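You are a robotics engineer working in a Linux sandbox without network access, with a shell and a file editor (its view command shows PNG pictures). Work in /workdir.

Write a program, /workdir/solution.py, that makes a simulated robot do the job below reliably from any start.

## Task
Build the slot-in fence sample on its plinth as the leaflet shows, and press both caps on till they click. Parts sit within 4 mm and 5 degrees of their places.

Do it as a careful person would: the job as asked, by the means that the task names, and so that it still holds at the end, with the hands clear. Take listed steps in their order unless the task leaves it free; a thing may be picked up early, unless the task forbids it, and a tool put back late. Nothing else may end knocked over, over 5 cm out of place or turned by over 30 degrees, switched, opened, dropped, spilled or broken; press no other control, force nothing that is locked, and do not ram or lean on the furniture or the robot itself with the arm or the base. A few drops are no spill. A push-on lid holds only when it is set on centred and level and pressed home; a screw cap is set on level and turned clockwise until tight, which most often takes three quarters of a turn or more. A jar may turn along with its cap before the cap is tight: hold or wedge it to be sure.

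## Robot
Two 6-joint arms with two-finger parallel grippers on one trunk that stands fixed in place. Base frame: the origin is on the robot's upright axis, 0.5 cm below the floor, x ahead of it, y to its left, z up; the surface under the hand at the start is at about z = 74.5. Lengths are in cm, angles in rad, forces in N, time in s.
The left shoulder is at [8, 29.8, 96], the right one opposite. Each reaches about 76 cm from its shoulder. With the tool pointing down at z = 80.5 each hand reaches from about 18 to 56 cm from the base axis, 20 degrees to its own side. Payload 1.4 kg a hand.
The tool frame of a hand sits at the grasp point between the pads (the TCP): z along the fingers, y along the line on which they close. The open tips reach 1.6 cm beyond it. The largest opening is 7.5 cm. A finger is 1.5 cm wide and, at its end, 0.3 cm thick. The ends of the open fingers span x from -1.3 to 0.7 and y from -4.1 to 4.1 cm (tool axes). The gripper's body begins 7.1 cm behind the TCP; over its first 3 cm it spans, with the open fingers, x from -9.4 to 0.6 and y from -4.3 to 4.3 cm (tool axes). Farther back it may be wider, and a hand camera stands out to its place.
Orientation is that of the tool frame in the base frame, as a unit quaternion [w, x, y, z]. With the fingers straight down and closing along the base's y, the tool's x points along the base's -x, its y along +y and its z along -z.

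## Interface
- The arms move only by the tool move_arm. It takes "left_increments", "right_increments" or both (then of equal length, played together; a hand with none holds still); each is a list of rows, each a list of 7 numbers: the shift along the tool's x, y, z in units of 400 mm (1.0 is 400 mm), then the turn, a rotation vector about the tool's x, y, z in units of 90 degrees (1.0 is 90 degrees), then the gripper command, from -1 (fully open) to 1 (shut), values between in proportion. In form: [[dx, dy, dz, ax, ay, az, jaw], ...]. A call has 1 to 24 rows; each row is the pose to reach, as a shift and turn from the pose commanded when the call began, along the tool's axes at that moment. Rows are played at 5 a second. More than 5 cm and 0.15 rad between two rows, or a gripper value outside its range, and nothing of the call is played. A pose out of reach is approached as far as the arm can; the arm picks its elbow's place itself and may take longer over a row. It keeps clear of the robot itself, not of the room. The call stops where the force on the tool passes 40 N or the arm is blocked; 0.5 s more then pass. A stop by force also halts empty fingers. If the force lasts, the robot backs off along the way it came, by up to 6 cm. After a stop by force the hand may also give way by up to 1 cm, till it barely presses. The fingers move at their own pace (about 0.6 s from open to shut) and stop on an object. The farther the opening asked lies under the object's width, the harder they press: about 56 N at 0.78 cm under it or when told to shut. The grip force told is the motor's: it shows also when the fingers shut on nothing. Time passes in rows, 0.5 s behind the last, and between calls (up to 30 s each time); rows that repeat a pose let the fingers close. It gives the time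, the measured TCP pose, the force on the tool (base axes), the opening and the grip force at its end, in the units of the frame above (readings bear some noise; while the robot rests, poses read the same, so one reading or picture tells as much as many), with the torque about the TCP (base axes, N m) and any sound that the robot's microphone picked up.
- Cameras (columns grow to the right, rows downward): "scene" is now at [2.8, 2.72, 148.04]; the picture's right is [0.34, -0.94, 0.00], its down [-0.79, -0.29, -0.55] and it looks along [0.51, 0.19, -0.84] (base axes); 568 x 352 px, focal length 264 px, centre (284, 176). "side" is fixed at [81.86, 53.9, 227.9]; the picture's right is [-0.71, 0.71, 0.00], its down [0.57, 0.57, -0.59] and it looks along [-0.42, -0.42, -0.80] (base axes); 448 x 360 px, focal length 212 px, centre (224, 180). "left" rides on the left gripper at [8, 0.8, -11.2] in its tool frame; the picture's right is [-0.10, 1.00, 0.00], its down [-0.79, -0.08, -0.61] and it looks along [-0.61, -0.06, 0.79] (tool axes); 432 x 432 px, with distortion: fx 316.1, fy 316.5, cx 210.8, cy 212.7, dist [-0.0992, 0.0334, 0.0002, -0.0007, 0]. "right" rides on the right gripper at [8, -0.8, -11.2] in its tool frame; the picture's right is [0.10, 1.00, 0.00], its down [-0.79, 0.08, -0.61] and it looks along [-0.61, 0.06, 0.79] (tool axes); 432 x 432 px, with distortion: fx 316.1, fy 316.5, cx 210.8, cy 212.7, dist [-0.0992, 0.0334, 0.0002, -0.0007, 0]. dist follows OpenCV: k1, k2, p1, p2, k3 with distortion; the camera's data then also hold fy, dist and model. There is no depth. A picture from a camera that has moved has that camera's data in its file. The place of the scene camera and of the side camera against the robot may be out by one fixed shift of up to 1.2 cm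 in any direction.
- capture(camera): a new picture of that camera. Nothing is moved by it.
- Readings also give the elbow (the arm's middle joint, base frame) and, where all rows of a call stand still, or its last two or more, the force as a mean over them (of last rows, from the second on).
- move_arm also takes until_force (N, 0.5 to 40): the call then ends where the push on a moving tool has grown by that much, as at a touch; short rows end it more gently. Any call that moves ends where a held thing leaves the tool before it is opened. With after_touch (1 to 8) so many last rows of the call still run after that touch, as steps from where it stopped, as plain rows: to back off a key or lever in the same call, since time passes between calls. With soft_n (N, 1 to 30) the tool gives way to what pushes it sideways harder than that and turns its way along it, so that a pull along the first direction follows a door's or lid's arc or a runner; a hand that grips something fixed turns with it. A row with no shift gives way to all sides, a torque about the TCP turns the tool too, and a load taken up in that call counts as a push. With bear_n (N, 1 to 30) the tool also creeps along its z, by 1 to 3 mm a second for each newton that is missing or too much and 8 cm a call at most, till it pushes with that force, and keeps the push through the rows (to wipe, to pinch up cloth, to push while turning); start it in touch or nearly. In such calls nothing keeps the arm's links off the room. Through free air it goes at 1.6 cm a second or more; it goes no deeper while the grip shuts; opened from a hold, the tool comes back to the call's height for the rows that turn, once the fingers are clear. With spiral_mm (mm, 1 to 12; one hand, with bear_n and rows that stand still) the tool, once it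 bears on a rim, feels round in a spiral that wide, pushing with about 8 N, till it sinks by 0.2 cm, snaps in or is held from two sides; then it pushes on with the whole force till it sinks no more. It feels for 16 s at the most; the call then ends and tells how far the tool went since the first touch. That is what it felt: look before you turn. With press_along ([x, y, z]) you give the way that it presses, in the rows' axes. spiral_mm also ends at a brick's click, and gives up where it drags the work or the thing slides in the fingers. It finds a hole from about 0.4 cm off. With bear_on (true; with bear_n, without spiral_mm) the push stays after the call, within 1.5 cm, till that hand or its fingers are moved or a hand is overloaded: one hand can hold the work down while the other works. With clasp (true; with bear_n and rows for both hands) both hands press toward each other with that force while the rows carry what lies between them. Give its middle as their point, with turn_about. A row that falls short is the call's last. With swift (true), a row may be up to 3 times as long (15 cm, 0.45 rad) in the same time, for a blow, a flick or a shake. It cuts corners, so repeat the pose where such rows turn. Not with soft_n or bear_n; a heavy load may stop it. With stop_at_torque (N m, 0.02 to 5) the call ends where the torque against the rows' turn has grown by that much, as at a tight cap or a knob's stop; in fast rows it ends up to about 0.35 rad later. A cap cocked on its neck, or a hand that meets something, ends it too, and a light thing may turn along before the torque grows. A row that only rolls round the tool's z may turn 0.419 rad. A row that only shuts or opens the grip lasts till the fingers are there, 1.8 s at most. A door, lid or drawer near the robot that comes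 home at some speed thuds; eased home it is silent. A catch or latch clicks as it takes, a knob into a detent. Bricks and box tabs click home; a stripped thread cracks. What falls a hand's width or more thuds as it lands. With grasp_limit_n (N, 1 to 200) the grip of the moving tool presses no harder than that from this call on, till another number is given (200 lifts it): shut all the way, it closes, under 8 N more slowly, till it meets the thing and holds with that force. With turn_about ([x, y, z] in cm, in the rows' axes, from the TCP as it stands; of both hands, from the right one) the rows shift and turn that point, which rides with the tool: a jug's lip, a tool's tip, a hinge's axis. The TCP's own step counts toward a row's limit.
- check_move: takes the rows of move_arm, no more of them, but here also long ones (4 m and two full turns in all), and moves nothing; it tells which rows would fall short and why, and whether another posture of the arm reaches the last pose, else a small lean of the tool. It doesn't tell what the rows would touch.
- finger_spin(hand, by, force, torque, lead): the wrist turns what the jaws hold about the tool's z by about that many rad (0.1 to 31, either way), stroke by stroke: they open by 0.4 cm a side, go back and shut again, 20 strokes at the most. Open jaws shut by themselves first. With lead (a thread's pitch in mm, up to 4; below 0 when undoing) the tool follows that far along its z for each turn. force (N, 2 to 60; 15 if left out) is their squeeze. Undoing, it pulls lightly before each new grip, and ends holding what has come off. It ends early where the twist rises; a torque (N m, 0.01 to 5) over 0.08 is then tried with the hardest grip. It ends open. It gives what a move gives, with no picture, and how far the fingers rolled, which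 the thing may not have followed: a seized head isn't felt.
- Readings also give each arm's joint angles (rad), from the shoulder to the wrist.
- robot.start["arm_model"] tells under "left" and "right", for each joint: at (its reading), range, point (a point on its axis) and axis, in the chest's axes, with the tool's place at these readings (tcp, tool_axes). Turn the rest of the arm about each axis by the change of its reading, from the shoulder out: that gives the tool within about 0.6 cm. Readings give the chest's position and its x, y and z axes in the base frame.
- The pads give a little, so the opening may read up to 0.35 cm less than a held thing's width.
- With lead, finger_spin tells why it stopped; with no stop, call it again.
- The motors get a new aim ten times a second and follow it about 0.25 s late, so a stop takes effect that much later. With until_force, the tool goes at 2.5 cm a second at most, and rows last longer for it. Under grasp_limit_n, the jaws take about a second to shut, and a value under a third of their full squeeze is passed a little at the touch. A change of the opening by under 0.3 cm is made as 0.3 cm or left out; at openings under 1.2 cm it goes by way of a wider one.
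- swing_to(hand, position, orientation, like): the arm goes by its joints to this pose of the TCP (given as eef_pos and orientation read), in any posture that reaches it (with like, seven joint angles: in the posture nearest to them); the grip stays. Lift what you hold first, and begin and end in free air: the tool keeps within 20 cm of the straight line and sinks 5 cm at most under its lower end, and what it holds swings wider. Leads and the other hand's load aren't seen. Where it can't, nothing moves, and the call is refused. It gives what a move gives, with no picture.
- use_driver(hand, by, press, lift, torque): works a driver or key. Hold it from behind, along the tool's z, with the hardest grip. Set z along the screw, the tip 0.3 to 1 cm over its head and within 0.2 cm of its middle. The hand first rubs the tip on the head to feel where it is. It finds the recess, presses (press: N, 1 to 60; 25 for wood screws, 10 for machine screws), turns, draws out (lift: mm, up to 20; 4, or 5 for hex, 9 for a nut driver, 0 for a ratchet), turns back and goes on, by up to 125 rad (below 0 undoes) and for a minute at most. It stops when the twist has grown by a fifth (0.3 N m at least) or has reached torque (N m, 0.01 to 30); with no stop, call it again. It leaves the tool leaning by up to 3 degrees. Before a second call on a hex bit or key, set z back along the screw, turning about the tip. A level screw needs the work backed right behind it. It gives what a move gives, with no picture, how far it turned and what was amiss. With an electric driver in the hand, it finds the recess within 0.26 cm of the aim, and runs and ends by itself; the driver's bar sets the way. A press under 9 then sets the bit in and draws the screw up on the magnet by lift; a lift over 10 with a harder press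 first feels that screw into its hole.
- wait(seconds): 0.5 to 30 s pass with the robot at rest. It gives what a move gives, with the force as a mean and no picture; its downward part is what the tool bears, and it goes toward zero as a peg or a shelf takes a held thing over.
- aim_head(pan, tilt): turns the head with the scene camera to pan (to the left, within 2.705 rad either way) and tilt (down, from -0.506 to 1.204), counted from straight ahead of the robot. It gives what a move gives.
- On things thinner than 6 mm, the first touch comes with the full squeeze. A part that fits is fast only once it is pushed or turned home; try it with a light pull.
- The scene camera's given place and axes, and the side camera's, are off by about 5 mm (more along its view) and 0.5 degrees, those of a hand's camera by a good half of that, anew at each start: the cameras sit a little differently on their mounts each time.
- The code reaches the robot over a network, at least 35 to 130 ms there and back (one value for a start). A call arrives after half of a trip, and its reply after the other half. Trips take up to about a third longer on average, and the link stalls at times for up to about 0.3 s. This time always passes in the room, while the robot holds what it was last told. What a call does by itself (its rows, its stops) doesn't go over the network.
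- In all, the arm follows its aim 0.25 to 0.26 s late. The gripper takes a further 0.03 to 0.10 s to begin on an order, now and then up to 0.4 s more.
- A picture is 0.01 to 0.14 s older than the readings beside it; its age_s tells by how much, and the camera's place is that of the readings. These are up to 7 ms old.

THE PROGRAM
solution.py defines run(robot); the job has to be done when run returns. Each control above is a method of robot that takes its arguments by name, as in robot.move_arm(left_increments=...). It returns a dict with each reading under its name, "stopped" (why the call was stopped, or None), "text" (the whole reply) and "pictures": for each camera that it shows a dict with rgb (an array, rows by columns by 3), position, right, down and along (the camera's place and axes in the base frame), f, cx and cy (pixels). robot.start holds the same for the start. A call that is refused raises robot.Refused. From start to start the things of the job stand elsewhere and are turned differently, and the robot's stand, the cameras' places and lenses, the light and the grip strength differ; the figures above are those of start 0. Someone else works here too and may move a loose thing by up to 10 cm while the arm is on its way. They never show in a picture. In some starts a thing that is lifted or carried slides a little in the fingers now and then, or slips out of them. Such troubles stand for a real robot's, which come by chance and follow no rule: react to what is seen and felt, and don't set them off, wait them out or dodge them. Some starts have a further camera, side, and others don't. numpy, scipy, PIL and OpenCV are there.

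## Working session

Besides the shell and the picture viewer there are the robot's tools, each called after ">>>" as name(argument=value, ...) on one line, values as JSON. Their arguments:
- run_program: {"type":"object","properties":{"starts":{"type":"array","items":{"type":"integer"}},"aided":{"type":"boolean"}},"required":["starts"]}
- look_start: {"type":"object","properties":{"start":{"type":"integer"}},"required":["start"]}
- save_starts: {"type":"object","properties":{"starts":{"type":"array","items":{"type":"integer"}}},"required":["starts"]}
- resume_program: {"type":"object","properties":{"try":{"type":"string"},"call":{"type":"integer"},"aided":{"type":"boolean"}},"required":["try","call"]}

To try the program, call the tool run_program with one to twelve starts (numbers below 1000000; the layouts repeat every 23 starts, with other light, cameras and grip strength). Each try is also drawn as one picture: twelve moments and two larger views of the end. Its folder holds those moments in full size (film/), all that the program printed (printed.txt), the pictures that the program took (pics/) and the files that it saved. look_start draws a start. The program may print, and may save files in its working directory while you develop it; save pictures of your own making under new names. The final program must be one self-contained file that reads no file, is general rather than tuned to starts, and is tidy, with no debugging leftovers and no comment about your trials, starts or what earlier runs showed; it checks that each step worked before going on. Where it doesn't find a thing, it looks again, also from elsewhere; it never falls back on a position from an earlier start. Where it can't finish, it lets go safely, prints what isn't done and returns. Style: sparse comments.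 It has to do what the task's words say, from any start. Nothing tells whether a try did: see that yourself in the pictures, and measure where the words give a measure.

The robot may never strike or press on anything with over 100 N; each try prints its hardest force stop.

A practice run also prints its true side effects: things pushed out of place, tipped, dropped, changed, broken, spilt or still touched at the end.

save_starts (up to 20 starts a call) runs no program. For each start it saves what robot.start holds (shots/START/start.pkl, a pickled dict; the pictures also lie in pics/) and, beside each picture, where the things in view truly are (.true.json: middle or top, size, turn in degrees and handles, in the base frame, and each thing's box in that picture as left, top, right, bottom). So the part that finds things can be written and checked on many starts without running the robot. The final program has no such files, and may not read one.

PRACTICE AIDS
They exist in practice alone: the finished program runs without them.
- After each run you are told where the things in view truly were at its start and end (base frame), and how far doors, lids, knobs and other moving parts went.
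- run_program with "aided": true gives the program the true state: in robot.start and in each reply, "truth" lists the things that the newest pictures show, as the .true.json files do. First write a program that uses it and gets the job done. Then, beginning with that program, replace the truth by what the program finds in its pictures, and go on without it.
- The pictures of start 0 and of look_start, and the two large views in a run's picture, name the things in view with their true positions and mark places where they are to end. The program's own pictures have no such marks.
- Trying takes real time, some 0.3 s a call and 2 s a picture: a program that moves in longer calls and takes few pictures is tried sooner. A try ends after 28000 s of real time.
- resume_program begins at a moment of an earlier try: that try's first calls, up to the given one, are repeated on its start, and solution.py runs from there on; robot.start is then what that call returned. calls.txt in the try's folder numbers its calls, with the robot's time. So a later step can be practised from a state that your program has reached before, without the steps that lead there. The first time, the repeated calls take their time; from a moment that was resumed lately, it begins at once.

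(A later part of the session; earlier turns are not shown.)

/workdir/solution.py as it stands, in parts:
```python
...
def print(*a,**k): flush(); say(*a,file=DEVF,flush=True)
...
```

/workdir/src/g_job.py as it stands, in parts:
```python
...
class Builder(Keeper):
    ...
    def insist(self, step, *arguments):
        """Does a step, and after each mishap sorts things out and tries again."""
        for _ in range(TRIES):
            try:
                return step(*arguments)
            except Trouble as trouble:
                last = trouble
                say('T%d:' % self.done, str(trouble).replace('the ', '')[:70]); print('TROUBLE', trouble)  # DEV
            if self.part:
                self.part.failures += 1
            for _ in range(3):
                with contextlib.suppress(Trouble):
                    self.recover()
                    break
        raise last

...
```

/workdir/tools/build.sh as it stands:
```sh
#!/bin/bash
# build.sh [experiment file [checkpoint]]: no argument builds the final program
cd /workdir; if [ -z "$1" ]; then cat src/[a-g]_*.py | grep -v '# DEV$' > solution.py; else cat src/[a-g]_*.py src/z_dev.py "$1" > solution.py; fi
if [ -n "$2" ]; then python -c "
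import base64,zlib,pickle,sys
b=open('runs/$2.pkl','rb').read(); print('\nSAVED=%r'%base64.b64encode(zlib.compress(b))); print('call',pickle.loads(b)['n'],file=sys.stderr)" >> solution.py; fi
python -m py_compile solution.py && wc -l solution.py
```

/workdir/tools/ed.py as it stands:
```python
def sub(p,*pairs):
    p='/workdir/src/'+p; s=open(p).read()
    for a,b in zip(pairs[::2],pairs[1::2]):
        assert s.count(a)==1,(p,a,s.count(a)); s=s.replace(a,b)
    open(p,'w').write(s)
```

>>> run_program(starts=[217,140,142,143,145,146], aided=true)

```text
start 217: the program ran to its end; ended at 1032 s after 442 calls; force stops 0; side effects: none; picture: runs/047_start217/film.png
truly, at the start (base frame, cm): fence plinth middle [52.5, 21.3, 76.3], turned -79.0 degrees; grooved post middle [61.6, 50.0, 85.5], turned -49.0 degrees; grooved post middle [62.4, -0.2, 85.5], turned -39.0 degrees; fence rail middle [37.9, 54.8, 74.4], turned -97.0 degrees; larch slat middle [36.4, -5.5, 75.0], turned -92.0 degrees; larch slat middle [26.3, 47.4, 75.0], turned -71.0 degrees; larch slat middle [57.6, -12.2, 75.0], turned -67.0 degrees; teal slat middle [52.4, 56.7, 75.0], turned -79.0 degrees; larch slat middle [47.6, 55.5, 75.0], turned -78.0 degrees; fence rail middle [51.5, -10.6, 74.4], turned -76.0 degrees; pyramid cap middle [36.0, 25.1, 74.6], turned -107.0 degrees; pyramid cap middle [37.8, 14.6, 74.6], turned -80.0 degrees; fence sample leaflet middle [74.9, 20.4, 85.8], turned -86.0 degrees
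truly, at the end (base frame, cm): fence plinth middle [52.5, 21.3, 76.3], turned -79.0 degrees; grooved post middle [50.4, 32.8, 88.3], turned -80.0 degrees; grooved post middle [54.7, 9.8, 88.3], turned -79.0 degrees; fence rail middle [52.5, 21.2, 80.4], turned 101.0 degrees; larch slat middle [52.5, 21.2, 83.0], turned 101.0 degrees; larch slat middle [52.5, 21.2, 86.1], turned -79.0 degrees; larch slat middle [57.6, -12.2, 75.0], turned -67.0 degrees; teal slat middle [52.4, 56.7, 75.0], turned -79.0 degrees; larch slat middle [47.6, 55.5, 75.0], turned -78.0 degrees; fence rail middle [31.2, 1.8, 74.4], turned 126.0 degrees; pyramid cap middle [36.0, 25.1, 74.6], turned -107.0 degrees; pyramid cap middle [37.8, 14.6, 74.6], turned -80.0 degrees
T2: rail is not made out over its place
skew rail 11 8
blind False -0.0
T2: one end of rail has missed its groove
T2: rail is not where it was
skew larch -11 8
blind True 0.4
T3: one end of larch has missed its groove
skew larch 10 8
blind True 0.7
T4: one end of larch has missed its groove
T4: larch has shifted in fingers
done 5 calls 442 looks 109 real 1339

start 140: the program ran to its end; ended at 985 s after 421 calls; force stops 0; side effects: none; picture: runs/047_start140/film.png
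truly, at the start (base frame, cm): fence plinth middle [54.1, 25.4, 76.3], turned -78.0 degrees; grooved post middle [56.6, 54.6, 84.8], turned -96.0 degrees; grooved post middle [74.5, 4.8, 84.8], turned -57.0 degrees; fence rail middle [28.1, 37.1, 74.5], turned -70.0 degrees; larch slat middle [49.2, -1.4, 75.1], turned -72.0 degrees; larch slat middle [35.0, 53.6, 75.1], turned -74.0 degrees; larch slat middle [58.4, -7.8, 75.1], turned -71.0 degrees; teal slat middle [44.3, 55.6, 75.1], turned -76.0 degrees; larch slat middle [48.3, 57.7, 75.1], turned -71.0 degrees; fence rail middle [38.1, -4.7, 74.5], turned -91.0 degrees; pyramid cap middle [41.6, 32.3, 74.7], turned -92.0 degrees; pyramid cap middle [37.1, 21.4, 74.7], turned -75.0 degrees; fence sample leaflet middle [74.7, 32.2, 86.0], turned -81.0 degrees
truly, at the end (base frame, cm): fence plinth middle [54.1, 25.4, 76.3], turned -78.0 degrees; grooved post middle [51.8, 36.0, 87.4], turned -78.0 degrees; grooved post middle [56.5, 14.9, 87.4], turned -77.0 degrees; fence rail middle [28.1, 37.1, 74.5], turned -70.0 degrees; larch slat middle [54.1, 25.4, 82.5], turned -78.0 degrees; larch slat middle [35.0, 53.6, 75.1], turned -74.0 degrees; larch slat middle [54.1, 25.3, 85.4], turned -77.0 degrees; teal slat middle [44.3, 55.6, 75.1], turned -76.0 degrees; larch slat middle [48.3, 57.7, 75.1], turned -71.0 degrees; fence rail middle [54.1, 25.4, 80.1], turned -77.0 degrees; pyramid cap middle [41.6, 32.3, 74.7], turned -92.0 degrees; pyramid cap middle [37.1, 21.4, 74.7], turned -75.0 degrees
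T2: rail is not made out over its place
skew rail 11 -8
blind False 0.6
T2: one end of rail has missed its groove
skew larch -11 -8
blind False 0.2
T3: one end of larch has missed its groove
skew larch -10 -8
blind False 0.5
T4: one end of larch has missed its groove
T4: larch did not go in
done 5 calls 421 looks 107 real 1225

start 142: the program ran to its end; ended at 968 s after 409 calls; force stops 0; side effects: none; picture: runs/047_start142/film.png
truly, at the start (base frame, cm): fence plinth middle [53.9, 22.6, 76.1], turned -76.0 degrees; grooved post middle [57.9, 46.8, 84.6], turned -98.0 degrees; grooved post middle [67.1, -6.1, 84.6], turned -68.0 degrees; fence rail middle [40.7, 53.8, 74.3], turned -76.0 degrees; larch slat middle [38.4, -1.7, 74.9], turned -113.0 degrees; larch slat middle [26.3, 43.4, 74.9], turned -115.0 degrees; larch slat middle [59.7, -11.3, 74.9], turned -82.0 degrees; teal slat middle [45.9, 54.4, 74.9], turned -85.0 degrees; larch slat middle [51.1, 53.2, 74.9], turned -79.0 degrees; fence rail middle [52.4, -8.1, 74.3], turned -74.0 degrees; pyramid cap middle [39.9, 33.1, 74.5], turned -102.0 degrees; pyramid cap middle [43.0, 15.1, 74.5], turned -43.0 degrees
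truly, at the end (base frame, cm): fence plinth middle [54.2, 22.2, 76.1], turned -76.0 degrees; grooved post middle [51.5, 32.7, 87.2], turned -76.0 degrees; grooved post middle [56.8, 11.7, 87.2], turned -75.0 degrees; fence rail middle [40.7, 53.8, 74.3], turned -76.0 degrees; larch slat middle [54.1, 22.0, 82.2], turned -76.0 degrees; larch slat middle [54.2, 22.0, 85.2], turned -75.0 degrees; larch slat middle [59.7, -11.3, 74.9], turned -82.0 degrees; teal slat middle [45.9, 54.4, 74.9], turned -85.0 degrees; larch slat middle [51.1, 53.2, 74.9], turned -79.0 degrees; fence rail middle [54.2, 22.1, 79.9], turned 104.0 degrees; pyramid cap middle [39.9, 33.1, 74.5], turned -102.0 degrees; pyramid cap middle [43.0, 15.1, 74.5], turned -43.0 degrees
skew rail -11 8
blind True 1.9
T2: one end of rail has missed its groove
T2: rail has shifted in fingers
skew larch -11 -8
blind True -3.1
T3: one end of larch has missed its groove
T3: larch lay badly in hand
skew larch 11 -8
blind True 0.3
T4: one end of larch has missed its groove
done 5 calls 409 looks 98 real 1265

start 143: the program ran to its end; ended at 925 s after 414 calls; force stops 0; side effects: none; picture: runs/047_start143/film.png
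truly, at the start (base frame, cm): fence plinth middle [56.5, 16.0, 77.5], turned -93.0 degrees; grooved post middle [61.6, 46.2, 86.2], turned -97.0 degrees; grooved post middle [63.1, -7.2, 86.2], turned -51.0 degrees; fence rail middle [44.2, 48.2, 75.7], turned -96.0 degrees; larch slat middle [44.8, -5.8, 76.3], turned -83.0 degrees; larch slat middle [31.5, 33.6, 76.3], turned -74.0 degrees; larch slat middle [56.9, -17.5, 76.3], turned -83.0 degrees; teal slat middle [49.8, 51.7, 76.3], turned -82.0 degrees; larch slat middle [55.1, 50.6, 76.3], turned -81.0 degrees; fence rail middle [50.4, -16.6, 75.7], turned -80.0 degrees; pyramid cap middle [41.5, 26.0, 75.9], turned -64.0 degrees; pyramid cap middle [40.1, 17.0, 75.9], turned -105.0 degrees
truly, at the end (base frame, cm): fence plinth middle [56.5, 16.0, 77.5], turned -93.0 degrees; grooved post middle [57.1, 27.1, 88.9], turned -93.0 degrees; grooved post middle [55.8, 4.9, 88.9], turned -93.0 degrees; fence rail middle [56.4, 15.9, 81.4], turned 87.0 degrees; larch slat middle [56.4, 15.8, 83.8], turned -93.0 degrees; larch slat middle [56.4, 15.8, 86.9], turned 87.0 degrees; larch slat middle [56.9, -17.5, 76.3], turned -83.0 degrees; teal slat middle [49.8, 51.7, 76.3], turned -82.0 degrees; larch slat middle [55.1, 50.6, 76.3], turned -81.0 degrees; fence rail middle [34.4, -3.3, 75.7], turned -78.0 degrees; pyramid cap middle [41.5, 26.0, 75.9], turned -64.0 degrees; pyramid cap middle [40.1, 17.0, 75.9], turned -105.0 degrees
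T2: rail has shifted in fingers
T2: rail has caught on something
T2: rail has caught on something
skew rail 10 -8
blind True 0.4
T2: one end of rail has missed its groove
T3: left arm fell short
T3: larch lay badly in hand
skew larch -11 -8
blind True 0.2
T3: one end of larch has missed its groove
skew larch -10 -8
blind True 0.1
T4: one end of larch has missed its groove
done 5 calls 414 looks 104 real 1171

start 145: the program ran to its end; ended at 799 s after 362 calls; force stops 0; side effects: none; picture: runs/047_start145/film.png
truly, at the start (base frame, cm): fence plinth middle [56.9, 14.3, 75.9], turned -74.0 degrees; grooved post middle [61.8, 42.2, 84.1], turned -93.0 degrees; grooved post middle [66.9, -15.3, 84.1], turned -93.0 degrees; fence rail middle [43.6, 49.6, 74.2], turned -77.0 degrees; larch slat middle [35.4, -7.5, 74.7], turned -84.0 degrees; larch slat middle [33.6, 32.8, 74.7], turned -111.0 degrees; larch slat middle [43.1, -5.4, 74.7], turned -102.0 degrees; teal slat middle [51.6, 47.4, 74.7], turned -80.0 degrees; larch slat middle [56.4, 45.6, 74.7], turned -81.0 degrees; fence rail middle [53.3, -19.0, 74.2], turned -81.0 degrees; pyramid cap middle [38.2, 14.2, 74.4], turned -104.0 degrees; pyramid cap middle [44.5, 8.1, 74.4], turned -79.0 degrees
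truly, at the end (base frame, cm): fence plinth middle [57.0, 14.2, 75.9], turned -74.0 degrees; grooved post middle [54.1, 24.2, 86.6], turned -74.0 degrees; grooved post middle [59.8, 4.3, 86.6], turned -74.0 degrees; fence rail middle [43.6, 49.6, 74.2], turned -77.0 degrees; larch slat middle [56.9, 14.2, 81.8], turned -74.0 degrees; larch slat middle [33.6, 32.8, 74.7], turned -111.0 degrees; larch slat middle [56.9, 14.2, 84.7], turned -74.0 degrees; teal slat middle [51.6, 47.4, 74.7], turned -80.0 degrees; larch slat middle [56.4, 45.6, 74.7], turned -81.0 degrees; fence rail middle [56.9, 14.3, 79.6], turned -74.0 degrees; pyramid cap middle [38.2, 14.2, 74.4], turned -104.0 degrees; pyramid cap middle [44.5, 8.1, 74.4], turned -79.0 degrees
skew rail -11 -8
blind False 0.1
T2: one end of rail has missed its groove
skew larch -10 8
blind True 0.3
T3: one end of larch has missed its groove
skew larch -10 8
blind True 0.4
T4: one end of larch has missed its groove
done 5 calls 356 looks 90 real 1048

start 146: the program ran to its end; ended at 788 s after 347 calls; force stops 0; side effects: none; picture: runs/047_start146/film.png
truly, at the start (base frame, cm): fence plinth middle [60.7, 3.3, 76.6], turned -96.0 degrees; grooved post middle [70.2, 34.4, 84.9], turned -117.0 degrees; grooved post middle [67.9, -24.2, 84.9], turned -87.0 degrees; fence rail middle [50.6, 29.8, 74.8], turned -97.0 degrees; larch slat middle [37.8, -15.7, 75.4], turned -96.0 degrees; larch slat middle [38.9, 28.0, 75.4], turned -70.0 degrees; larch slat middle [52.4, -28.2, 75.4], turned -86.0 degrees; teal slat middle [56.3, 39.3, 75.4], turned -85.0 degrees; larch slat middle [61.4, 34.4, 75.4], turned -91.0 degrees; fence rail middle [47.8, -22.8, 74.8], turned -94.0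 degrees; pyramid cap middle [44.5, 12.8, 75.0], turned -115.0 degrees; pyramid cap middle [43.0, 3.4, 75.0], turned -87.0 degrees
truly, at the end (base frame, cm): fence plinth middle [60.8, 3.3, 76.6], turned -95.0 degrees; grooved post middle [61.7, 13.8, 87.5], turned -96.0 degrees; grooved post middle [59.7, -7.3, 87.5], turned -95.0 degrees; fence rail middle [50.6, 29.8, 74.8], turned -97.0 degrees; larch slat middle [60.7, 3.2, 82.6], turned -95.0 degrees; larch slat middle [60.7, 3.1, 85.5], turned -96.0 degrees; larch slat middle [52.4, -28.2, 75.4], turned -86.0 degrees; teal slat middle [56.3, 39.3, 75.4], turned -85.0 degrees; larch slat middle [61.4, 34.4, 75.4], turned -91.0 degrees; fence rail middle [60.7, 3.3, 80.3], turned 84.0 degrees; pyramid cap middle [44.5, 12.8, 75.0], turned -115.0 degrees; pyramid cap middle [43.0, 3.4, 75.0], turned -87.0 degrees
skew rail -10 -8
blind False -0.1
T2: one end of rail has missed its groove
skew larch -11 -8
blind False -0.2
T3: one end of larch has missed its groove
skew larch 10 -8
blind False 0.3
T4: one end of larch has missed its groove
done 5 calls 347 looks 90 real 1053
```

```bash
cd /workdir && grep -h -B1 "^ALONG" runs/047_*/dev.txt | grep look | sed -E 's/.*\| (rail|larch|teal) /\1 /' | awk '{printf "%s/%s ",$2,$4}'; echo; grep -h -B1 "missed its groove" runs/047_*/dev.txt | grep look | sed -E 's/.*\| (rail|larch|teal)! /\1 /' | awk '{printf "%s/%s ",$2,$4}'; echo; cd tools && python - <<'E'
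from ed import sub
sub('g_job.py', "                last = trouble\n", "                last = trouble\n                print(f'Not done yet: {trouble}.')\n")
E
cd .. && tools/build.sh && mkdir -p old/v048 && cp src/*.py solution.py old/v048/ && diff old/v040/solution.py solution.py; awk 'length>120' solution.py; grep -n "DEV\|truth\|globals\|say(" solution.py
```

```text
n54/1.00 n34/0.58 n48/0.71 n35/1.00 n49/0.78 n39/0.81 n65/0.97 n49/0.81 n38/0.70 n33/1.00 n43/0.97 n28/0.96 n40/0.97 n31/1.00 n32/0.84 n51/0.86 n40/0.62 n65/0.80 
n49/0.20 n44/0.23 n42/0.23 n63/0.47 n28/0.20 n57/0.30 n70/0.41 n53/0.22 n71/0.17 n37/0.32 n47/0.24 n50/0.41 n30/0.40 n28/0.35 n44/0.26 n44/0.26 n52/0.21 n40/0.21 
1922 solution.py
1681,1686c1681,1683
<     def watch(self, thing, mouth, views, ahead):
<         """Looks from one side after another till it is well known where the part is over its place."""
<         w, eye, seen = self.world, OTHER[thing.on], False
<         w.loosen(thing, HELD_DOUBT, .4)
<         for post in self.posts():
<             w.loosen(post, POST_PLAY)
---
>     def looks(self, thing, mouth, views, ahead):
>         """Pictures of a held part's place, taken by the other hand from one side after another."""
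>         w, eye = self.world, OTHER[thing.on]
1693c1690,1698
<             view = self.glance(eye)
---
>             yield self.glance(eye)
> 
>     def watch(self, thing, mouth, views, ahead):
>         """Looks till it is well known where the part is over its place."""
>         w, seen = self.world, False
>         w.loosen(thing, HELD_DOUBT, .4)
>         for post in self.posts():
>             w.loosen(post, POST_PLAY)
>         for view in self.looks(thing, mouth, views, ahead):
1716c1721
<         astray = self.glance(OTHER[thing.on]).fit(thing) is False and thing.kind not in STACK
---
>         astray = self.glance(OTHER[thing.on]).fit(thing) is False
1718a1724,1726
>         along = thing.kind in STACK and next(self.looks(thing, mouth, views, ahead), None)
>         if along and along.fit(thing) is False:
>             raise Trouble(f'one end of the {thing.kind} has missed its groove')
1759a1768
>         held = w.local(bar)
1761a1771,1774
>         away = box_distance(apply(w.frame(hand), TIP * UP), w.place(bar), bar.shape.half * w.size)
>         if away > 1.5 and body.grip(hand, 0) > 1.:  # A bar that missed a groove rides along on the lower finger.
>             w.put(bar, hand, held, [.6, .08, .6, .015, .1, .015])
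>             raise Trouble(f'the {bar.kind} has come along with the hand')
1875a1889
>                 print(f'Not done yet: {trouble}.')
```

>>> run_program(starts=[223,224,225,226,227,228,229,230,231,232,233,234])

```text
start 223: the program ran to its end; ended at 1300 s after 572 calls; force stops 0; side effects: none; picture: runs/048_start223/film.png
truly, at the start (base frame, cm): fence plinth middle [58.5, 7.9, 76.4], turned -85.0 degrees; grooved post middle [73.3, 33.1, 85.2], turned -114.0 degrees; grooved post middle [70.0, -21.2, 85.2], turned -54.0 degrees; fence rail middle [47.9, 41.9, 74.5], turned -87.0 degrees; larch slat middle [31.5, -12.7, 75.1], turned -82.0 degrees; larch slat middle [36.1, 40.2, 75.1], turned -55.0 degrees; larch slat middle [54.7, -22.2, 75.1], turned -87.0 degrees; teal slat middle [55.1, 42.4, 75.1], turned -81.0 degrees; larch slat middle [64.2, 40.9, 75.1], turned -98.0 degrees; fence rail middle [48.0, -21.9, 74.5], turned -85.0 degrees; pyramid cap middle [39.9, 15.1, 74.7], turned -126.0 degrees; pyramid cap middle [42.3, 5.0, 74.7], turned -87.0 degrees
truly, at the end (base frame, cm): fence plinth middle [58.5, 7.9, 76.4], turned -85.0 degrees; grooved post middle [57.5, 19.1, 87.9], turned -85.0 degrees; grooved post middle [59.5, -3.4, 87.9], turned -85.0 degrees; fence rail middle [58.5, 7.7, 97.5], turned 95.0 degrees; larch slat middle [58.5, 7.8, 82.8], turned -85.0 degrees; larch slat middle [58.5, 7.7, 85.8], turned -85.0 degrees; larch slat middle [58.5, 7.8, 88.9], turned -85.0 degrees; teal slat middle [58.5, 7.7, 92.0], turned -85.0 degrees; larch slat middle [58.5, 7.7, 95.0], turned 95.0 degrees; fence rail middle [58.5, 7.9, 80.3], turned 95.0 degrees; pyramid cap middle [57.5, 19.1, 99.9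], turned -86.0 degrees; pyramid cap middle [59.5, -3.4, 99.9], turned -84.0 degrees
Not done yet: one end of the larch has missed its groove.
Not done yet: the teal is not where it was.
Not done yet: the right arm fell short.
The fence is built and both caps have clicked.

start 224: the program ran to its end; ended at 1213 s after 553 calls; force stops 0; side effects: none; picture: runs/048_start224/film.png
truly, at the start (base frame, cm): fence plinth middle [60.8, 7.6, 76.7], turned -91.0 degrees; grooved post middle [68.2, 38.1, 85.2], turned -113.0 degrees; grooved post middle [61.3, -17.3, 85.2], turned -103.0 degrees; fence rail middle [49.7, 38.0, 74.9], turned -82.0 degrees; larch slat middle [43.8, -10.9, 75.5], turned -87.0 degrees; larch slat middle [40.2, 42.6, 75.5], turned -108.0 degrees; larch slat middle [49.9, -11.8, 75.5], turned -88.0 degrees; teal slat middle [55.5, 40.9, 75.5], turned -91.0 degrees; larch slat middle [60.7, 35.7, 75.5], turned -94.0 degrees; fence rail middle [37.8, -12.5, 74.9], turned -93.0 degrees; pyramid cap middle [43.0, 20.2, 75.1], turned -60.0 degrees; pyramid cap middle [49.4, 12.6, 75.1], turned -85.0 degrees
truly, at the end (base frame, cm): fence plinth middle [60.8, 7.6, 76.7], turned -91.0 degrees; grooved post middle [61.0, 18.5, 87.8], turned -91.0 degrees; grooved post middle [60.4, -3.2, 87.8], turned -91.0 degrees; fence rail middle [60.7, 7.5, 97.0], turned -91.0 degrees; larch slat middle [60.7, 7.7, 82.9], turned -91.0 degrees; larch slat middle [60.7, 7.5, 88.7], turned 89.0 degrees; larch slat middle [60.7, 7.6, 85.8], turned 89.0 degrees; teal slat middle [60.7, 7.5, 91.7], turned -91.0 degrees; larch slat middle [60.7, 7.5, 94.6], turned -91.0 degrees; fence rail middle [60.7, 7.7, 80.5], turned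 -91.0 degrees; pyramid cap middle [60.4, -3.2, 99.3], turned -91.0 degrees; pyramid cap middle [61.0, 18.5, 99.3], turned 89.0 degrees
Not done yet: the rail is not where it was.
Not done yet: the rail lay badly in the hand.
Not done yet: the left arm fell short.
The fence is built and both caps have clicked.

start 225: the program ran to its end; ended at 1163 s after 529 calls; force stops 0; side effects: none; picture: runs/048_start225/film.png
truly, at the start (base frame, cm): fence plinth middle [54.1, 16.9, 76.7], turned -83.0 degrees; grooved post middle [65.8, 46.4, 84.6], turned -98.0 degrees; grooved post middle [65.9, -6.7, 84.6], turned -101.0 degrees; fence rail middle [41.5, 44.3, 74.9], turned -89.0 degrees; larch slat middle [41.8, -17.9, 75.5], turned -109.0 degrees; larch slat middle [24.5, 39.3, 75.5], turned -98.0 degrees; larch slat middle [58.2, -13.7, 75.5], turned -75.0 degrees; teal slat middle [48.0, 45.4, 75.5], turned -74.0 degrees; larch slat middle [58.6, 49.4, 75.5], turned -76.0 degrees; fence rail middle [51.7, -18.7, 74.9], turned -78.0 degrees; pyramid cap middle [38.9, 26.0, 75.1], turned -87.0 degrees; pyramid cap middle [44.0, 8.7, 75.1], turned -58.0 degrees; fence sample leaflet middle [78.1, 21.4, 88.1], turned -82.0 degrees
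truly, at the end (base frame, cm): fence plinth middle [54.1, 16.9, 76.7], turned -83.0 degrees; grooved post middle [52.8, 26.9, 87.1], turned -83.0 degrees; grooved post middle [55.3, 6.8, 87.1], turned -82.0 degrees; fence rail middle [54.0, 16.9, 95.7], turned -83.0 degrees; larch slat middle [54.0, 16.8, 82.4], turned -83.0 degrees; larch slat middle [54.1, 16.8, 85.2], turned 98.0 degrees; larch slat middle [54.0, 16.9, 88.0], turned 98.0 degrees; teal slat middle [54.0, 16.9, 90.7], turned -82.0 degrees; larch slat middle [54.0, 16.9, 93.5], turned 97.0 degrees; fence rail middle [54.1, 16.8, 80.2], turned -83.0 degrees; pyramid cap middle [52.8, 26.9, 97.9], turned -172.0 degrees; pyramid cap middle [55.3, 6.8, 97.9], turned -82.0 degrees
Not done yet: the cap is not where it was.
The fence is built and both caps have clicked.

start 226: the program ran to its end; ended at 1144 s after 515 calls; force stops 0; side effects: none; picture: runs/048_start226/film.png
truly, at the start (base frame, cm): fence plinth middle [50.8, 25.0, 76.3], turned -70.0 degrees; grooved post middle [58.4, 53.1, 84.9], turned -73.0 degrees; grooved post middle [61.6, 2.1, 84.9], turned -64.0 degrees; fence rail middle [33.5, 52.0, 74.4], turned -78.0 degrees; larch slat middle [35.7, -6.5, 75.0], turned -67.0 degrees; larch slat middle [27.1, 47.9, 75.0], turned -78.0 degrees; larch slat middle [44.5, -9.7, 75.0], turned -74.0 degrees; teal slat middle [39.5, 53.2, 75.0], turned -69.0 degrees; larch slat middle [45.0, 57.4, 75.0], turned -75.0 degrees; fence rail middle [51.6, -11.5, 74.4], turned -82.0 degrees; pyramid cap middle [35.4, 26.5, 74.6], turned -98.0 degrees; pyramid cap middle [41.8, 12.6, 74.6], turned -61.0 degrees; fence sample leaflet middle [73.8, 30.5, 87.3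], turned -73.0 degrees
truly, at the end (base frame, cm): fence plinth middle [50.7, 24.9, 76.3], turned -71.0 degrees; grooved post middle [47.1, 35.3, 87.6], turned -72.0 degrees; grooved post middle [54.3, 14.5, 87.6], turned -71.0 degrees; fence rail middle [50.6, 25.0, 97.0], turned 109.0 degrees; larch slat middle [50.7, 24.8, 82.5], turned -71.0 degrees; larch slat middle [50.6, 24.9, 88.5], turned -71.0 degrees; larch slat middle [50.7, 24.9, 85.5], turned -71.0 degrees; teal slat middle [50.7, 24.9, 91.6], turned 109.0 degrees; larch slat middle [50.6, 24.9, 94.6], turned 109.0 degrees; fence rail middle [50.7, 24.8, 80.1], turned -71.0 degrees; pyramid cap middle [47.1, 35.3, 99.3], turned -162.0 degrees; pyramid cap middle [54.3, 14.5, 99.3], turned -70.0 degrees
The fence is built and both caps have clicked.

start 227: the program ran to its end; ended at 1156 s after 515 calls; force stops 0; side effects: none; picture: runs/048_start227/film.png
truly, at the start (base frame, cm): fence plinth middle [53.2, 24.0, 76.1], turned -81.0 degrees; grooved post middle [57.3, 47.8, 84.6], turned -83.0 degrees; grooved post middle [70.9, 3.1, 84.6], turned -79.0 degrees; fence rail middle [27.2, 48.2, 74.3], turned -87.0 degrees; larch slat middle [38.1, -6.7, 74.9], turned -96.0 degrees; larch slat middle [32.5, 50.1, 74.9], turned -78.0 degrees; larch slat middle [63.0, -8.5, 74.9], turned -89.0 degrees; teal slat middle [44.7, 56.4, 74.9], turned -79.0 degrees; larch slat middle [49.0, 56.6, 74.9], turned -76.0 degrees; fence rail middle [52.9, -7.1, 74.3], turned -74.0 degrees; pyramid cap middle [34.3, 26.0, 74.5], turned -82.0 degrees; pyramid cap middle [36.9, 16.9, 74.5], turned -73.0 degrees
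truly, at the end (base frame, cm): fence plinth middle [53.2, 24.0, 76.1], turned -81.0 degrees; grooved post middle [51.4, 34.8, 87.3], turned -81.0 degrees; grooved post middle [54.9, 13.3, 87.3], turned -81.0 degrees; fence rail middle [53.2, 23.9, 96.5], turned -81.0 degrees; larch slat middle [53.2, 24.0, 82.3], turned -81.0 degrees; larch slat middle [53.2, 24.0, 85.3], turned 99.0 degrees; larch slat middle [53.2, 23.9, 88.2], turned 100.0 degrees; teal slat middle [53.2, 23.9, 91.2], turned 99.0 degrees; larch slat middle [53.2, 23.9, 94.1], turned 99.0 degrees; fence rail middle [53.2, 23.9, 79.9], turned -81.0 degrees; pyramid cap middle [51.4, 34.8, 98.8], turned 9.0 degrees; pyramid cap middle [54.9, 13.3, 98.8], turned 9.0 degrees
The fence is built and both caps have clicked.

start 228: the program ran to its end; ended at 1242 s after 574 calls; force stops 0; side effects: none; picture: runs/048_start228/film.png
truly, at the start (base frame, cm): fence plinth middle [53.1, 16.0, 75.6], turned -89.0 degrees; grooved post middle [64.2, 42.7, 83.7], turned -60.0 degrees; grooved post middle [72.5, -11.7, 83.7], turned -70.0 degrees; fence rail middle [45.3, 48.7, 73.9], turned -91.0 degrees; larch slat middle [35.8, -11.6, 74.5], turned -94.0 degrees; larch slat middle [36.2, 44.8, 74.5], turned -116.0 degrees; larch slat middle [60.9, -16.4, 74.5], turned -48.0 degrees; teal slat middle [53.0, 45.8, 74.5], turned -84.0 degrees; larch slat middle [57.9, 47.0, 74.5], turned -86.0 degrees; fence rail middle [48.1, -21.1, 73.9], turned -91.0 degrees; pyramid cap middle [37.9, 18.9, 74.1], turned -89.0 degrees; pyramid cap middle [42.1, 6.0, 74.1], turned -112.0 degrees
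truly, at the end (base frame, cm): fence plinth middle [53.1, 16.0, 75.6], turned -89.0 degrees; grooved post middle [52.8, 26.3, 86.2], turned -89.0 degrees; grooved post middle [53.3, 5.7, 86.2], turned -89.0 degrees; fence rail middle [53.0, 16.0, 95.0], turned 91.0 degrees; larch slat middle [53.1, 16.0, 81.5], turned -89.0 degrees; larch slat middle [53.1, 15.9, 84.3], turned 92.0 degrees; larch slat middle [53.0, 15.9, 87.1], turned -89.0 degrees; teal slat middle [53.0, 15.9, 89.9], turned -89.0 degrees; larch slat middle [53.0, 15.9, 92.7], turned -89.0 degrees; fence rail middle [53.0, 15.9, 79.3], turned -89.0 degrees; pyramid cap middle [52.8, 26.3, 97.2], turned -90.0 degrees; pyramid cap middle [53.3, 5.7, 97.2], turned -88.0 degrees
Not done yet: the left arm fell short.
Not done yet: the left arm fell short.
The fence is built and both caps have clicked.

start 229: the program ran to its end; ended at 1209 s after 531 calls; force stops 0; side effects: none; picture: runs/048_start229/film.png
truly, at the start (base frame, cm): fence plinth middle [57.2, 12.8, 77.3], turned -83.0 degrees; grooved post middle [72.0, 40.4, 86.2], turned -64.0 degrees; grooved post middle [64.2, -20.1, 86.2], turned -59.0 degrees; fence rail middle [54.2, 43.6, 75.4], turned -81.0 degrees; larch slat middle [44.8, -25.2, 76.0], turned -97.0 degrees; larch slat middle [33.3, 39.2, 76.0], turned -79.0 degrees; larch slat middle [54.0, -21.9, 76.0], turned -105.0 degrees; teal slat middle [64.3, 44.1, 76.0], turned -86.0 degrees; larch slat middle [59.7, 42.8, 76.0], turned -90.0 degrees; fence rail middle [38.3, -15.5, 75.4], turned -94.0 degrees; pyramid cap middle [43.1, 15.9, 75.6], turned -89.0 degrees; pyramid cap middle [41.1, 7.7, 75.6], turned -54.0 degrees
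truly, at the end (base frame, cm): fence plinth middle [57.2, 12.8, 77.3], turned -83.0 degrees; grooved post middle [55.7, 24.1, 89.0], turned -83.0 degrees; grooved post middle [58.6, 1.4, 89.0], turned -83.0 degrees; fence rail middle [57.2, 12.7, 98.7], turned 97.0 degrees; larch slat middle [57.2, 12.6, 86.9], turned -83.0 degrees; larch slat middle [57.1, 12.6, 83.8], turned 97.0 degrees; larch slat middle [57.1, 12.7, 90.0], turned -83.0 degrees; teal slat middle [57.2, 12.7, 93.1], turned 97.0 degrees; larch slat middle [57.2, 12.7, 96.2], turned 97.0 degrees; fence rail middle [57.1, 12.6, 81.3], turned -83.0 degrees; pyramid cap middle [55.7, 24.1, 101.1], turned 7.0 degrees; pyramid cap middle [58.6, 1.4, 101.1], turned -82.0 degrees
The fence is built and both caps have clicked.

start 230: the program ran to its end; ended at 1210 s after 551 calls; force stops 0; side effects: none; picture: runs/048_start230/film.png
truly, at the start (base frame, cm): fence plinth middle [53.3, 24.2, 77.2], turned -76.0 degrees; grooved post middle [53.1, 55.9, 85.7], turned -74.0 degrees; grooved post middle [61.6, -1.1, 85.7], turned -93.0 degrees; fence rail middle [35.7, 51.8, 75.4], turned -75.0 degrees; larch slat middle [38.4, -7.5, 76.0], turned -94.0 degrees; larch slat middle [21.1, 42.3, 76.0], turned -49.0 degrees; larch slat middle [57.0, -5.5, 76.0], turned -76.0 degrees; teal slat middle [41.3, 51.5, 76.0], turned -85.0 degrees; larch slat middle [45.7, 58.6, 76.0], turned -79.0 degrees; fence rail middle [51.9, -10.5, 75.4], turned -83.0 degrees; pyramid cap middle [36.6, 24.5, 75.6], turned -101.0 degrees; pyramid cap middle [41.7, 14.3, 75.6], turned -83.0 degrees; fence sample leaflet middle [70.4, 33.5, 86.8], turned -73.0 degrees
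truly, at the end (base frame, cm): fence plinth middle [53.3, 24.2, 77.2], turned -76.0 degrees; grooved post middle [50.7, 34.7, 88.4], turned -76.0 degrees; grooved post middle [55.9, 13.6, 88.4], turned -77.0 degrees; fence rail middle [53.3, 24.2, 97.6], turned 104.0 degrees; larch slat middle [53.3, 24.1, 83.4], turned -76.0 degrees; larch slat middle [53.3, 24.2, 86.3], turned 104.0 degrees; larch slat middle [53.3, 24.1, 89.3], turned -76.0 degrees; teal slat middle [53.3, 24.2, 92.2], turned -76.0 degrees; larch slat middle [53.3, 24.2, 95.2], turned 104.0 degrees; fence rail middle [53.3, 24.1, 81.0], turned -76.0 degrees; pyramid cap middle [50.7, 34.7, 99.9], turned -167.0 degrees; pyramid cap middle [55.9, 13.6, 99.9], turned -78.0 degrees
Not done yet: the post is not made out over its place.
Not done yet: the larch is not where it was.
The fence is built and both caps have clicked.

start 231: the program ran to its end; ended at 1324 s after 568 calls; force stops 0; side effects: none; picture: runs/048_start231/film.png
truly, at the start (base frame, cm): fence plinth middle [55.8, 17.4, 76.3], turned -68.0 degrees; grooved post middle [68.7, 45.1, 84.7], turned -69.0 degrees; grooved post middle [63.3, -4.2, 84.7], turned -60.0 degrees; fence rail middle [41.0, 45.5, 74.5], turned -81.0 degrees; larch slat middle [38.3, -5.9, 75.1], turned -109.0 degrees; larch slat middle [34.3, 43.2, 75.1], turned -84.0 degrees; larch slat middle [56.8, -15.0, 75.1], turned -78.0 degrees; teal slat middle [47.1, 50.4, 75.1], turned -93.0 degrees; larch slat middle [56.4, 46.6, 75.1], turned -91.0 degrees; fence rail middle [51.6, -16.2, 74.5], turned -87.0 degrees; pyramid cap middle [37.5, 16.3, 74.7], turned -83.0 degrees; pyramid cap middle [40.8, 8.1, 74.7], turned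 -98.0 degrees
truly, at the end (base frame, cm): fence plinth middle [55.6, 17.3, 76.3], turned -67.0 degrees; grooved post middle [51.4, 27.2, 87.3], turned -68.0 degrees; grooved post middle [59.8, 7.4, 87.3], turned -68.0 degrees; fence rail middle [55.6, 17.3, 96.4], turned 113.0 degrees; larch slat middle [55.6, 17.2, 82.4], turned -67.0 degrees; larch slat middle [55.6, 17.3, 85.3], turned 113.0 degrees; larch slat middle [55.6, 17.3, 88.2], turned 113.0 degrees; teal slat middle [55.6, 17.3, 91.1], turned 113.0 degrees; larch slat middle [55.6, 17.3, 94.0], turned 113.0 degrees; fence rail middle [55.6, 17.2, 80.0], turned -67.0 degrees; pyramid cap middle [51.4, 27.2, 98.6], turned -158.0 degrees; pyramid cap middle [59.8, 7.4, 98.6], turned -157.0 degrees
Not done yet: the larch did not go in.
Not done yet: the larch did not go in.
The fence is built and both caps have clicked.

start 232: the program ran to its end; ended at 1262 s after 570 calls; force stops 0; side effects: none; picture: runs/048_start232/film.png
truly, at the start (base frame, cm): fence plinth middle [54.1, 25.4, 76.3], turned -78.0 degrees; grooved post middle [56.6, 54.6, 84.8], turned -96.0 degrees; grooved post middle [74.5, 4.8, 84.8], turned -57.0 degrees; fence rail middle [28.1, 37.1, 74.5], turned -70.0 degrees; larch slat middle [49.2, -1.4, 75.1], turned -72.0 degrees; larch slat middle [35.0, 53.6, 75.1], turned -74.0 degrees; larch slat middle [58.4, -7.8, 75.1], turned -71.0 degrees; teal slat middle [44.3, 55.6, 75.1], turned -76.0 degrees; larch slat middle [48.3, 57.7, 75.1], turned -71.0 degrees; fence rail middle [38.1, -4.7, 74.5], turned -91.0 degrees; pyramid cap middle [41.6, 32.3, 74.7], turned -92.0 degrees; pyramid cap middle [37.1, 21.4, 74.7], turned -75.0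 degrees
truly, at the end (base frame, cm): fence plinth middle [54.1, 25.4, 76.3], turned -78.0 degrees; grooved post middle [51.7, 36.0, 87.4], turned -77.0 degrees; grooved post middle [56.4, 14.8, 87.4], turned -77.0 degrees; fence rail middle [54.0, 25.5, 96.6], turned -77.0 degrees; larch slat middle [54.1, 25.4, 82.5], turned -77.0 degrees; larch slat middle [54.1, 25.4, 88.4], turned 103.0 degrees; larch slat middle [54.1, 25.4, 85.4], turned -77.0 degrees; teal slat middle [54.0, 25.4, 91.3], turned 103.0 degrees; larch slat middle [54.0, 25.5, 94.3], turned 103.0 degrees; fence rail middle [54.0, 25.4, 80.1], turned -77.0 degrees; pyramid cap middle [51.7, 36.0, 98.9], turned -77.0 degrees; pyramid cap middle [56.4, 14.8, 98.9], turned -78.0 degrees
Not done yet: the rail is not made out over its place.
Not done yet: the larch did not go in.
The fence is built and both caps have clicked.

start 233: the program ran to its end; ended at 1262 s after 570 calls; force stops 0; side effects: none; picture: runs/048_start233/film.png
truly, at the start (base frame, cm): fence plinth middle [56.4, 16.2, 76.5], turned -78.0 degrees; grooved post middle [62.2, 40.4, 85.5], turned -122.0 degrees; grooved post middle [62.3, -7.2, 85.5], turned -80.0 degrees; fence rail middle [45.0, 47.5, 74.5], turned -86.0 degrees; larch slat middle [40.6, -7.4, 75.2], turned -52.0 degrees; larch slat middle [27.4, 31.5, 75.2], turned -120.0 degrees; larch slat middle [57.5, -15.5, 75.2], turned -85.0 degrees; teal slat middle [50.3, 48.8, 75.2], turned -80.0 degrees; larch slat middle [55.9, 47.4, 75.2], turned -84.0 degrees; fence rail middle [50.8, -18.2, 74.5], turned -84.0 degrees; pyramid cap middle [42.5, 22.7, 74.7], turned -100.0 degrees; pyramid cap middle [43.7, 7.6, 74.7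], turned -74.0 degrees
truly, at the end (base frame, cm): fence plinth middle [56.4, 16.2, 76.5], turned -78.0 degrees; grooved post middle [53.8, 27.5, 88.4], turned -78.0 degrees; grooved post middle [58.8, 4.9, 88.4], turned -77.0 degrees; fence rail middle [56.3, 16.3, 98.2], turned 103.0 degrees; larch slat middle [56.3, 16.1, 83.0], turned -77.0 degrees; larch slat middle [56.3, 16.2, 86.2], turned -77.0 degrees; larch slat middle [56.3, 16.3, 89.4], turned 103.0 degrees; teal slat middle [56.3, 16.2, 92.5], turned 103.0 degrees; larch slat middle [56.3, 16.3, 95.7], turned -77.0 degrees; fence rail middle [56.3, 16.1, 80.5], turned -77.0 degrees; pyramid cap middle [53.8, 27.5, 100.6], turned -77.0 degrees; pyramid cap middle [58.8, 4.9, 100.6], turned -77.0 degrees
Not done yet: the rail is not made out over its place.
Not done yet: the rail is not made out over its place.
The fence is built and both caps have clicked.

start 234: the program ran to its end; ended at 1203 s after 533 calls; force stops 0; side effects: none; picture: runs/048_start234/film.png
truly, at the start (base frame, cm): fence plinth middle [53.9, 22.6, 76.1], turned -76.0 degrees; grooved post middle [57.9, 46.8, 84.6], turned -98.0 degrees; grooved post middle [67.1, -6.0, 84.6], turned -68.0 degrees; fence rail middle [40.7, 53.8, 74.3], turned -76.0 degrees; larch slat middle [38.4, -1.7, 74.9], turned -113.0 degrees; larch slat middle [26.2, 43.5, 74.9], turned -115.0 degrees; larch slat middle [59.7, -11.3, 74.9], turned -82.0 degrees; teal slat middle [45.9, 54.5, 74.9], turned -85.0 degrees; larch slat middle [51.1, 53.2, 74.9], turned -79.0 degrees; fence rail middle [52.5, -8.1, 74.3], turned -74.0 degrees; pyramid cap middle [39.9, 33.1, 74.5], turned -102.0 degrees; pyramid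 cap middle [43.0, 15.1, 74.5], turned -43.0 degrees
truly, at the end (base frame, cm): fence plinth middle [53.9, 22.6, 76.1], turned -76.0 degrees; grooved post middle [51.4, 33.1, 87.2], turned -76.0 degrees; grooved post middle [56.4, 12.1, 87.2], turned -77.0 degrees; fence rail middle [53.9, 22.7, 96.4], turned 104.0 degrees; larch slat middle [53.9, 22.5, 82.2], turned -76.0 degrees; larch slat middle [53.9, 22.5, 85.2], turned -76.0 degrees; larch slat middle [53.9, 22.6, 88.1], turned -76.0 degrees; teal slat middle [53.9, 22.6, 91.1], turned 104.0 degrees; larch slat middle [53.9, 22.6, 94.0], turned 104.0 degrees; fence rail middle [53.9, 22.5, 79.9], turned -77.0 degrees; pyramid cap middle [51.4, 33.1, 98.6], turned -166.0 degrees; pyramid cap middle [56.4, 12.1, 98.6], turned -77.0 degrees
Not done yet: the larch is not where it was.
The fence is built and both caps have clicked.
```

```bash
cd /workdir && echo before: $(cat runs/03[678]_*/dev.txt | grep -c "TROUBLE.*fell short"); grep -h -B2 "TROUBLE.*fell short" runs/03[678]_*/dev.txt runs/04[67]_*/dev.txt | grep '!' | cut -c1-260; for d in runs/048_start22[348]; do grep -n wait $d/calls.txt | while IFS=: read n r; do echo ${d#runs/} $r '|' $(sed -n "$((n-12)),$((n+8))p" $d/calls.txt | awk '{printf substr($4,1,1)}'); done; done
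```

```text
before: 2
   ! 141 None {'left hand out of reach, approached as far as the arm can': 'row 1 (row 1: the arm would meet the other arm; short by 0.4 cm and 0.0 rad)'}
   ! 582 None {'left hand out of reach, approached as far as the arm can': "row 1 (row 1: the arm can't take that pose from this posture; short by 0.0 cm and 0.052 rad)"}
   ! 224 None {'right hand out of reach, approached as far as the arm can': 'row 1 (row 1: the arm would meet the other arm; short by 0.4 cm and 0.017 rad)'}
   ! 263 None {'left hand out of reach, approached as far as the arm can': 'row 2 (row 2: the arm would meet the other arm; short by 0.8 cm and 0.0 rad)'}
048_start223 220 481.7 s wait | mmmcmcmmmcmcwmmcmmmmc
048_start223 358 795.2 s wait | mmcmmcmcmcmcwmcmcmcmc
048_start223 558 1266.6 s wait | cmmcmmcmmmmmwssmmmmmm
048_start224 140 305.7 s wait | cmcmcmmmmmmcwmcmmcmmm
048_start224 150 333.4 s wait | mcwmcmmcmmmmwmmcmcmcm
048_start224 508 1107.0 s wait | mmcmcmmcmmmmwssmmmmmc
048_start228 479 1034.3 s wait | mmmmmmcmcmcmwsmmwsmmw
048_start228 483 1038.9 s wait | mmcmcmcmwsmmwsmmwsmmm
048_start228 487 1043.5 s wait | cmcmwsmmwsmmwsmmmscmc
048_start228 498 1071.3 s wait | mwsmmmscmcmmwssmmmmcm
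```

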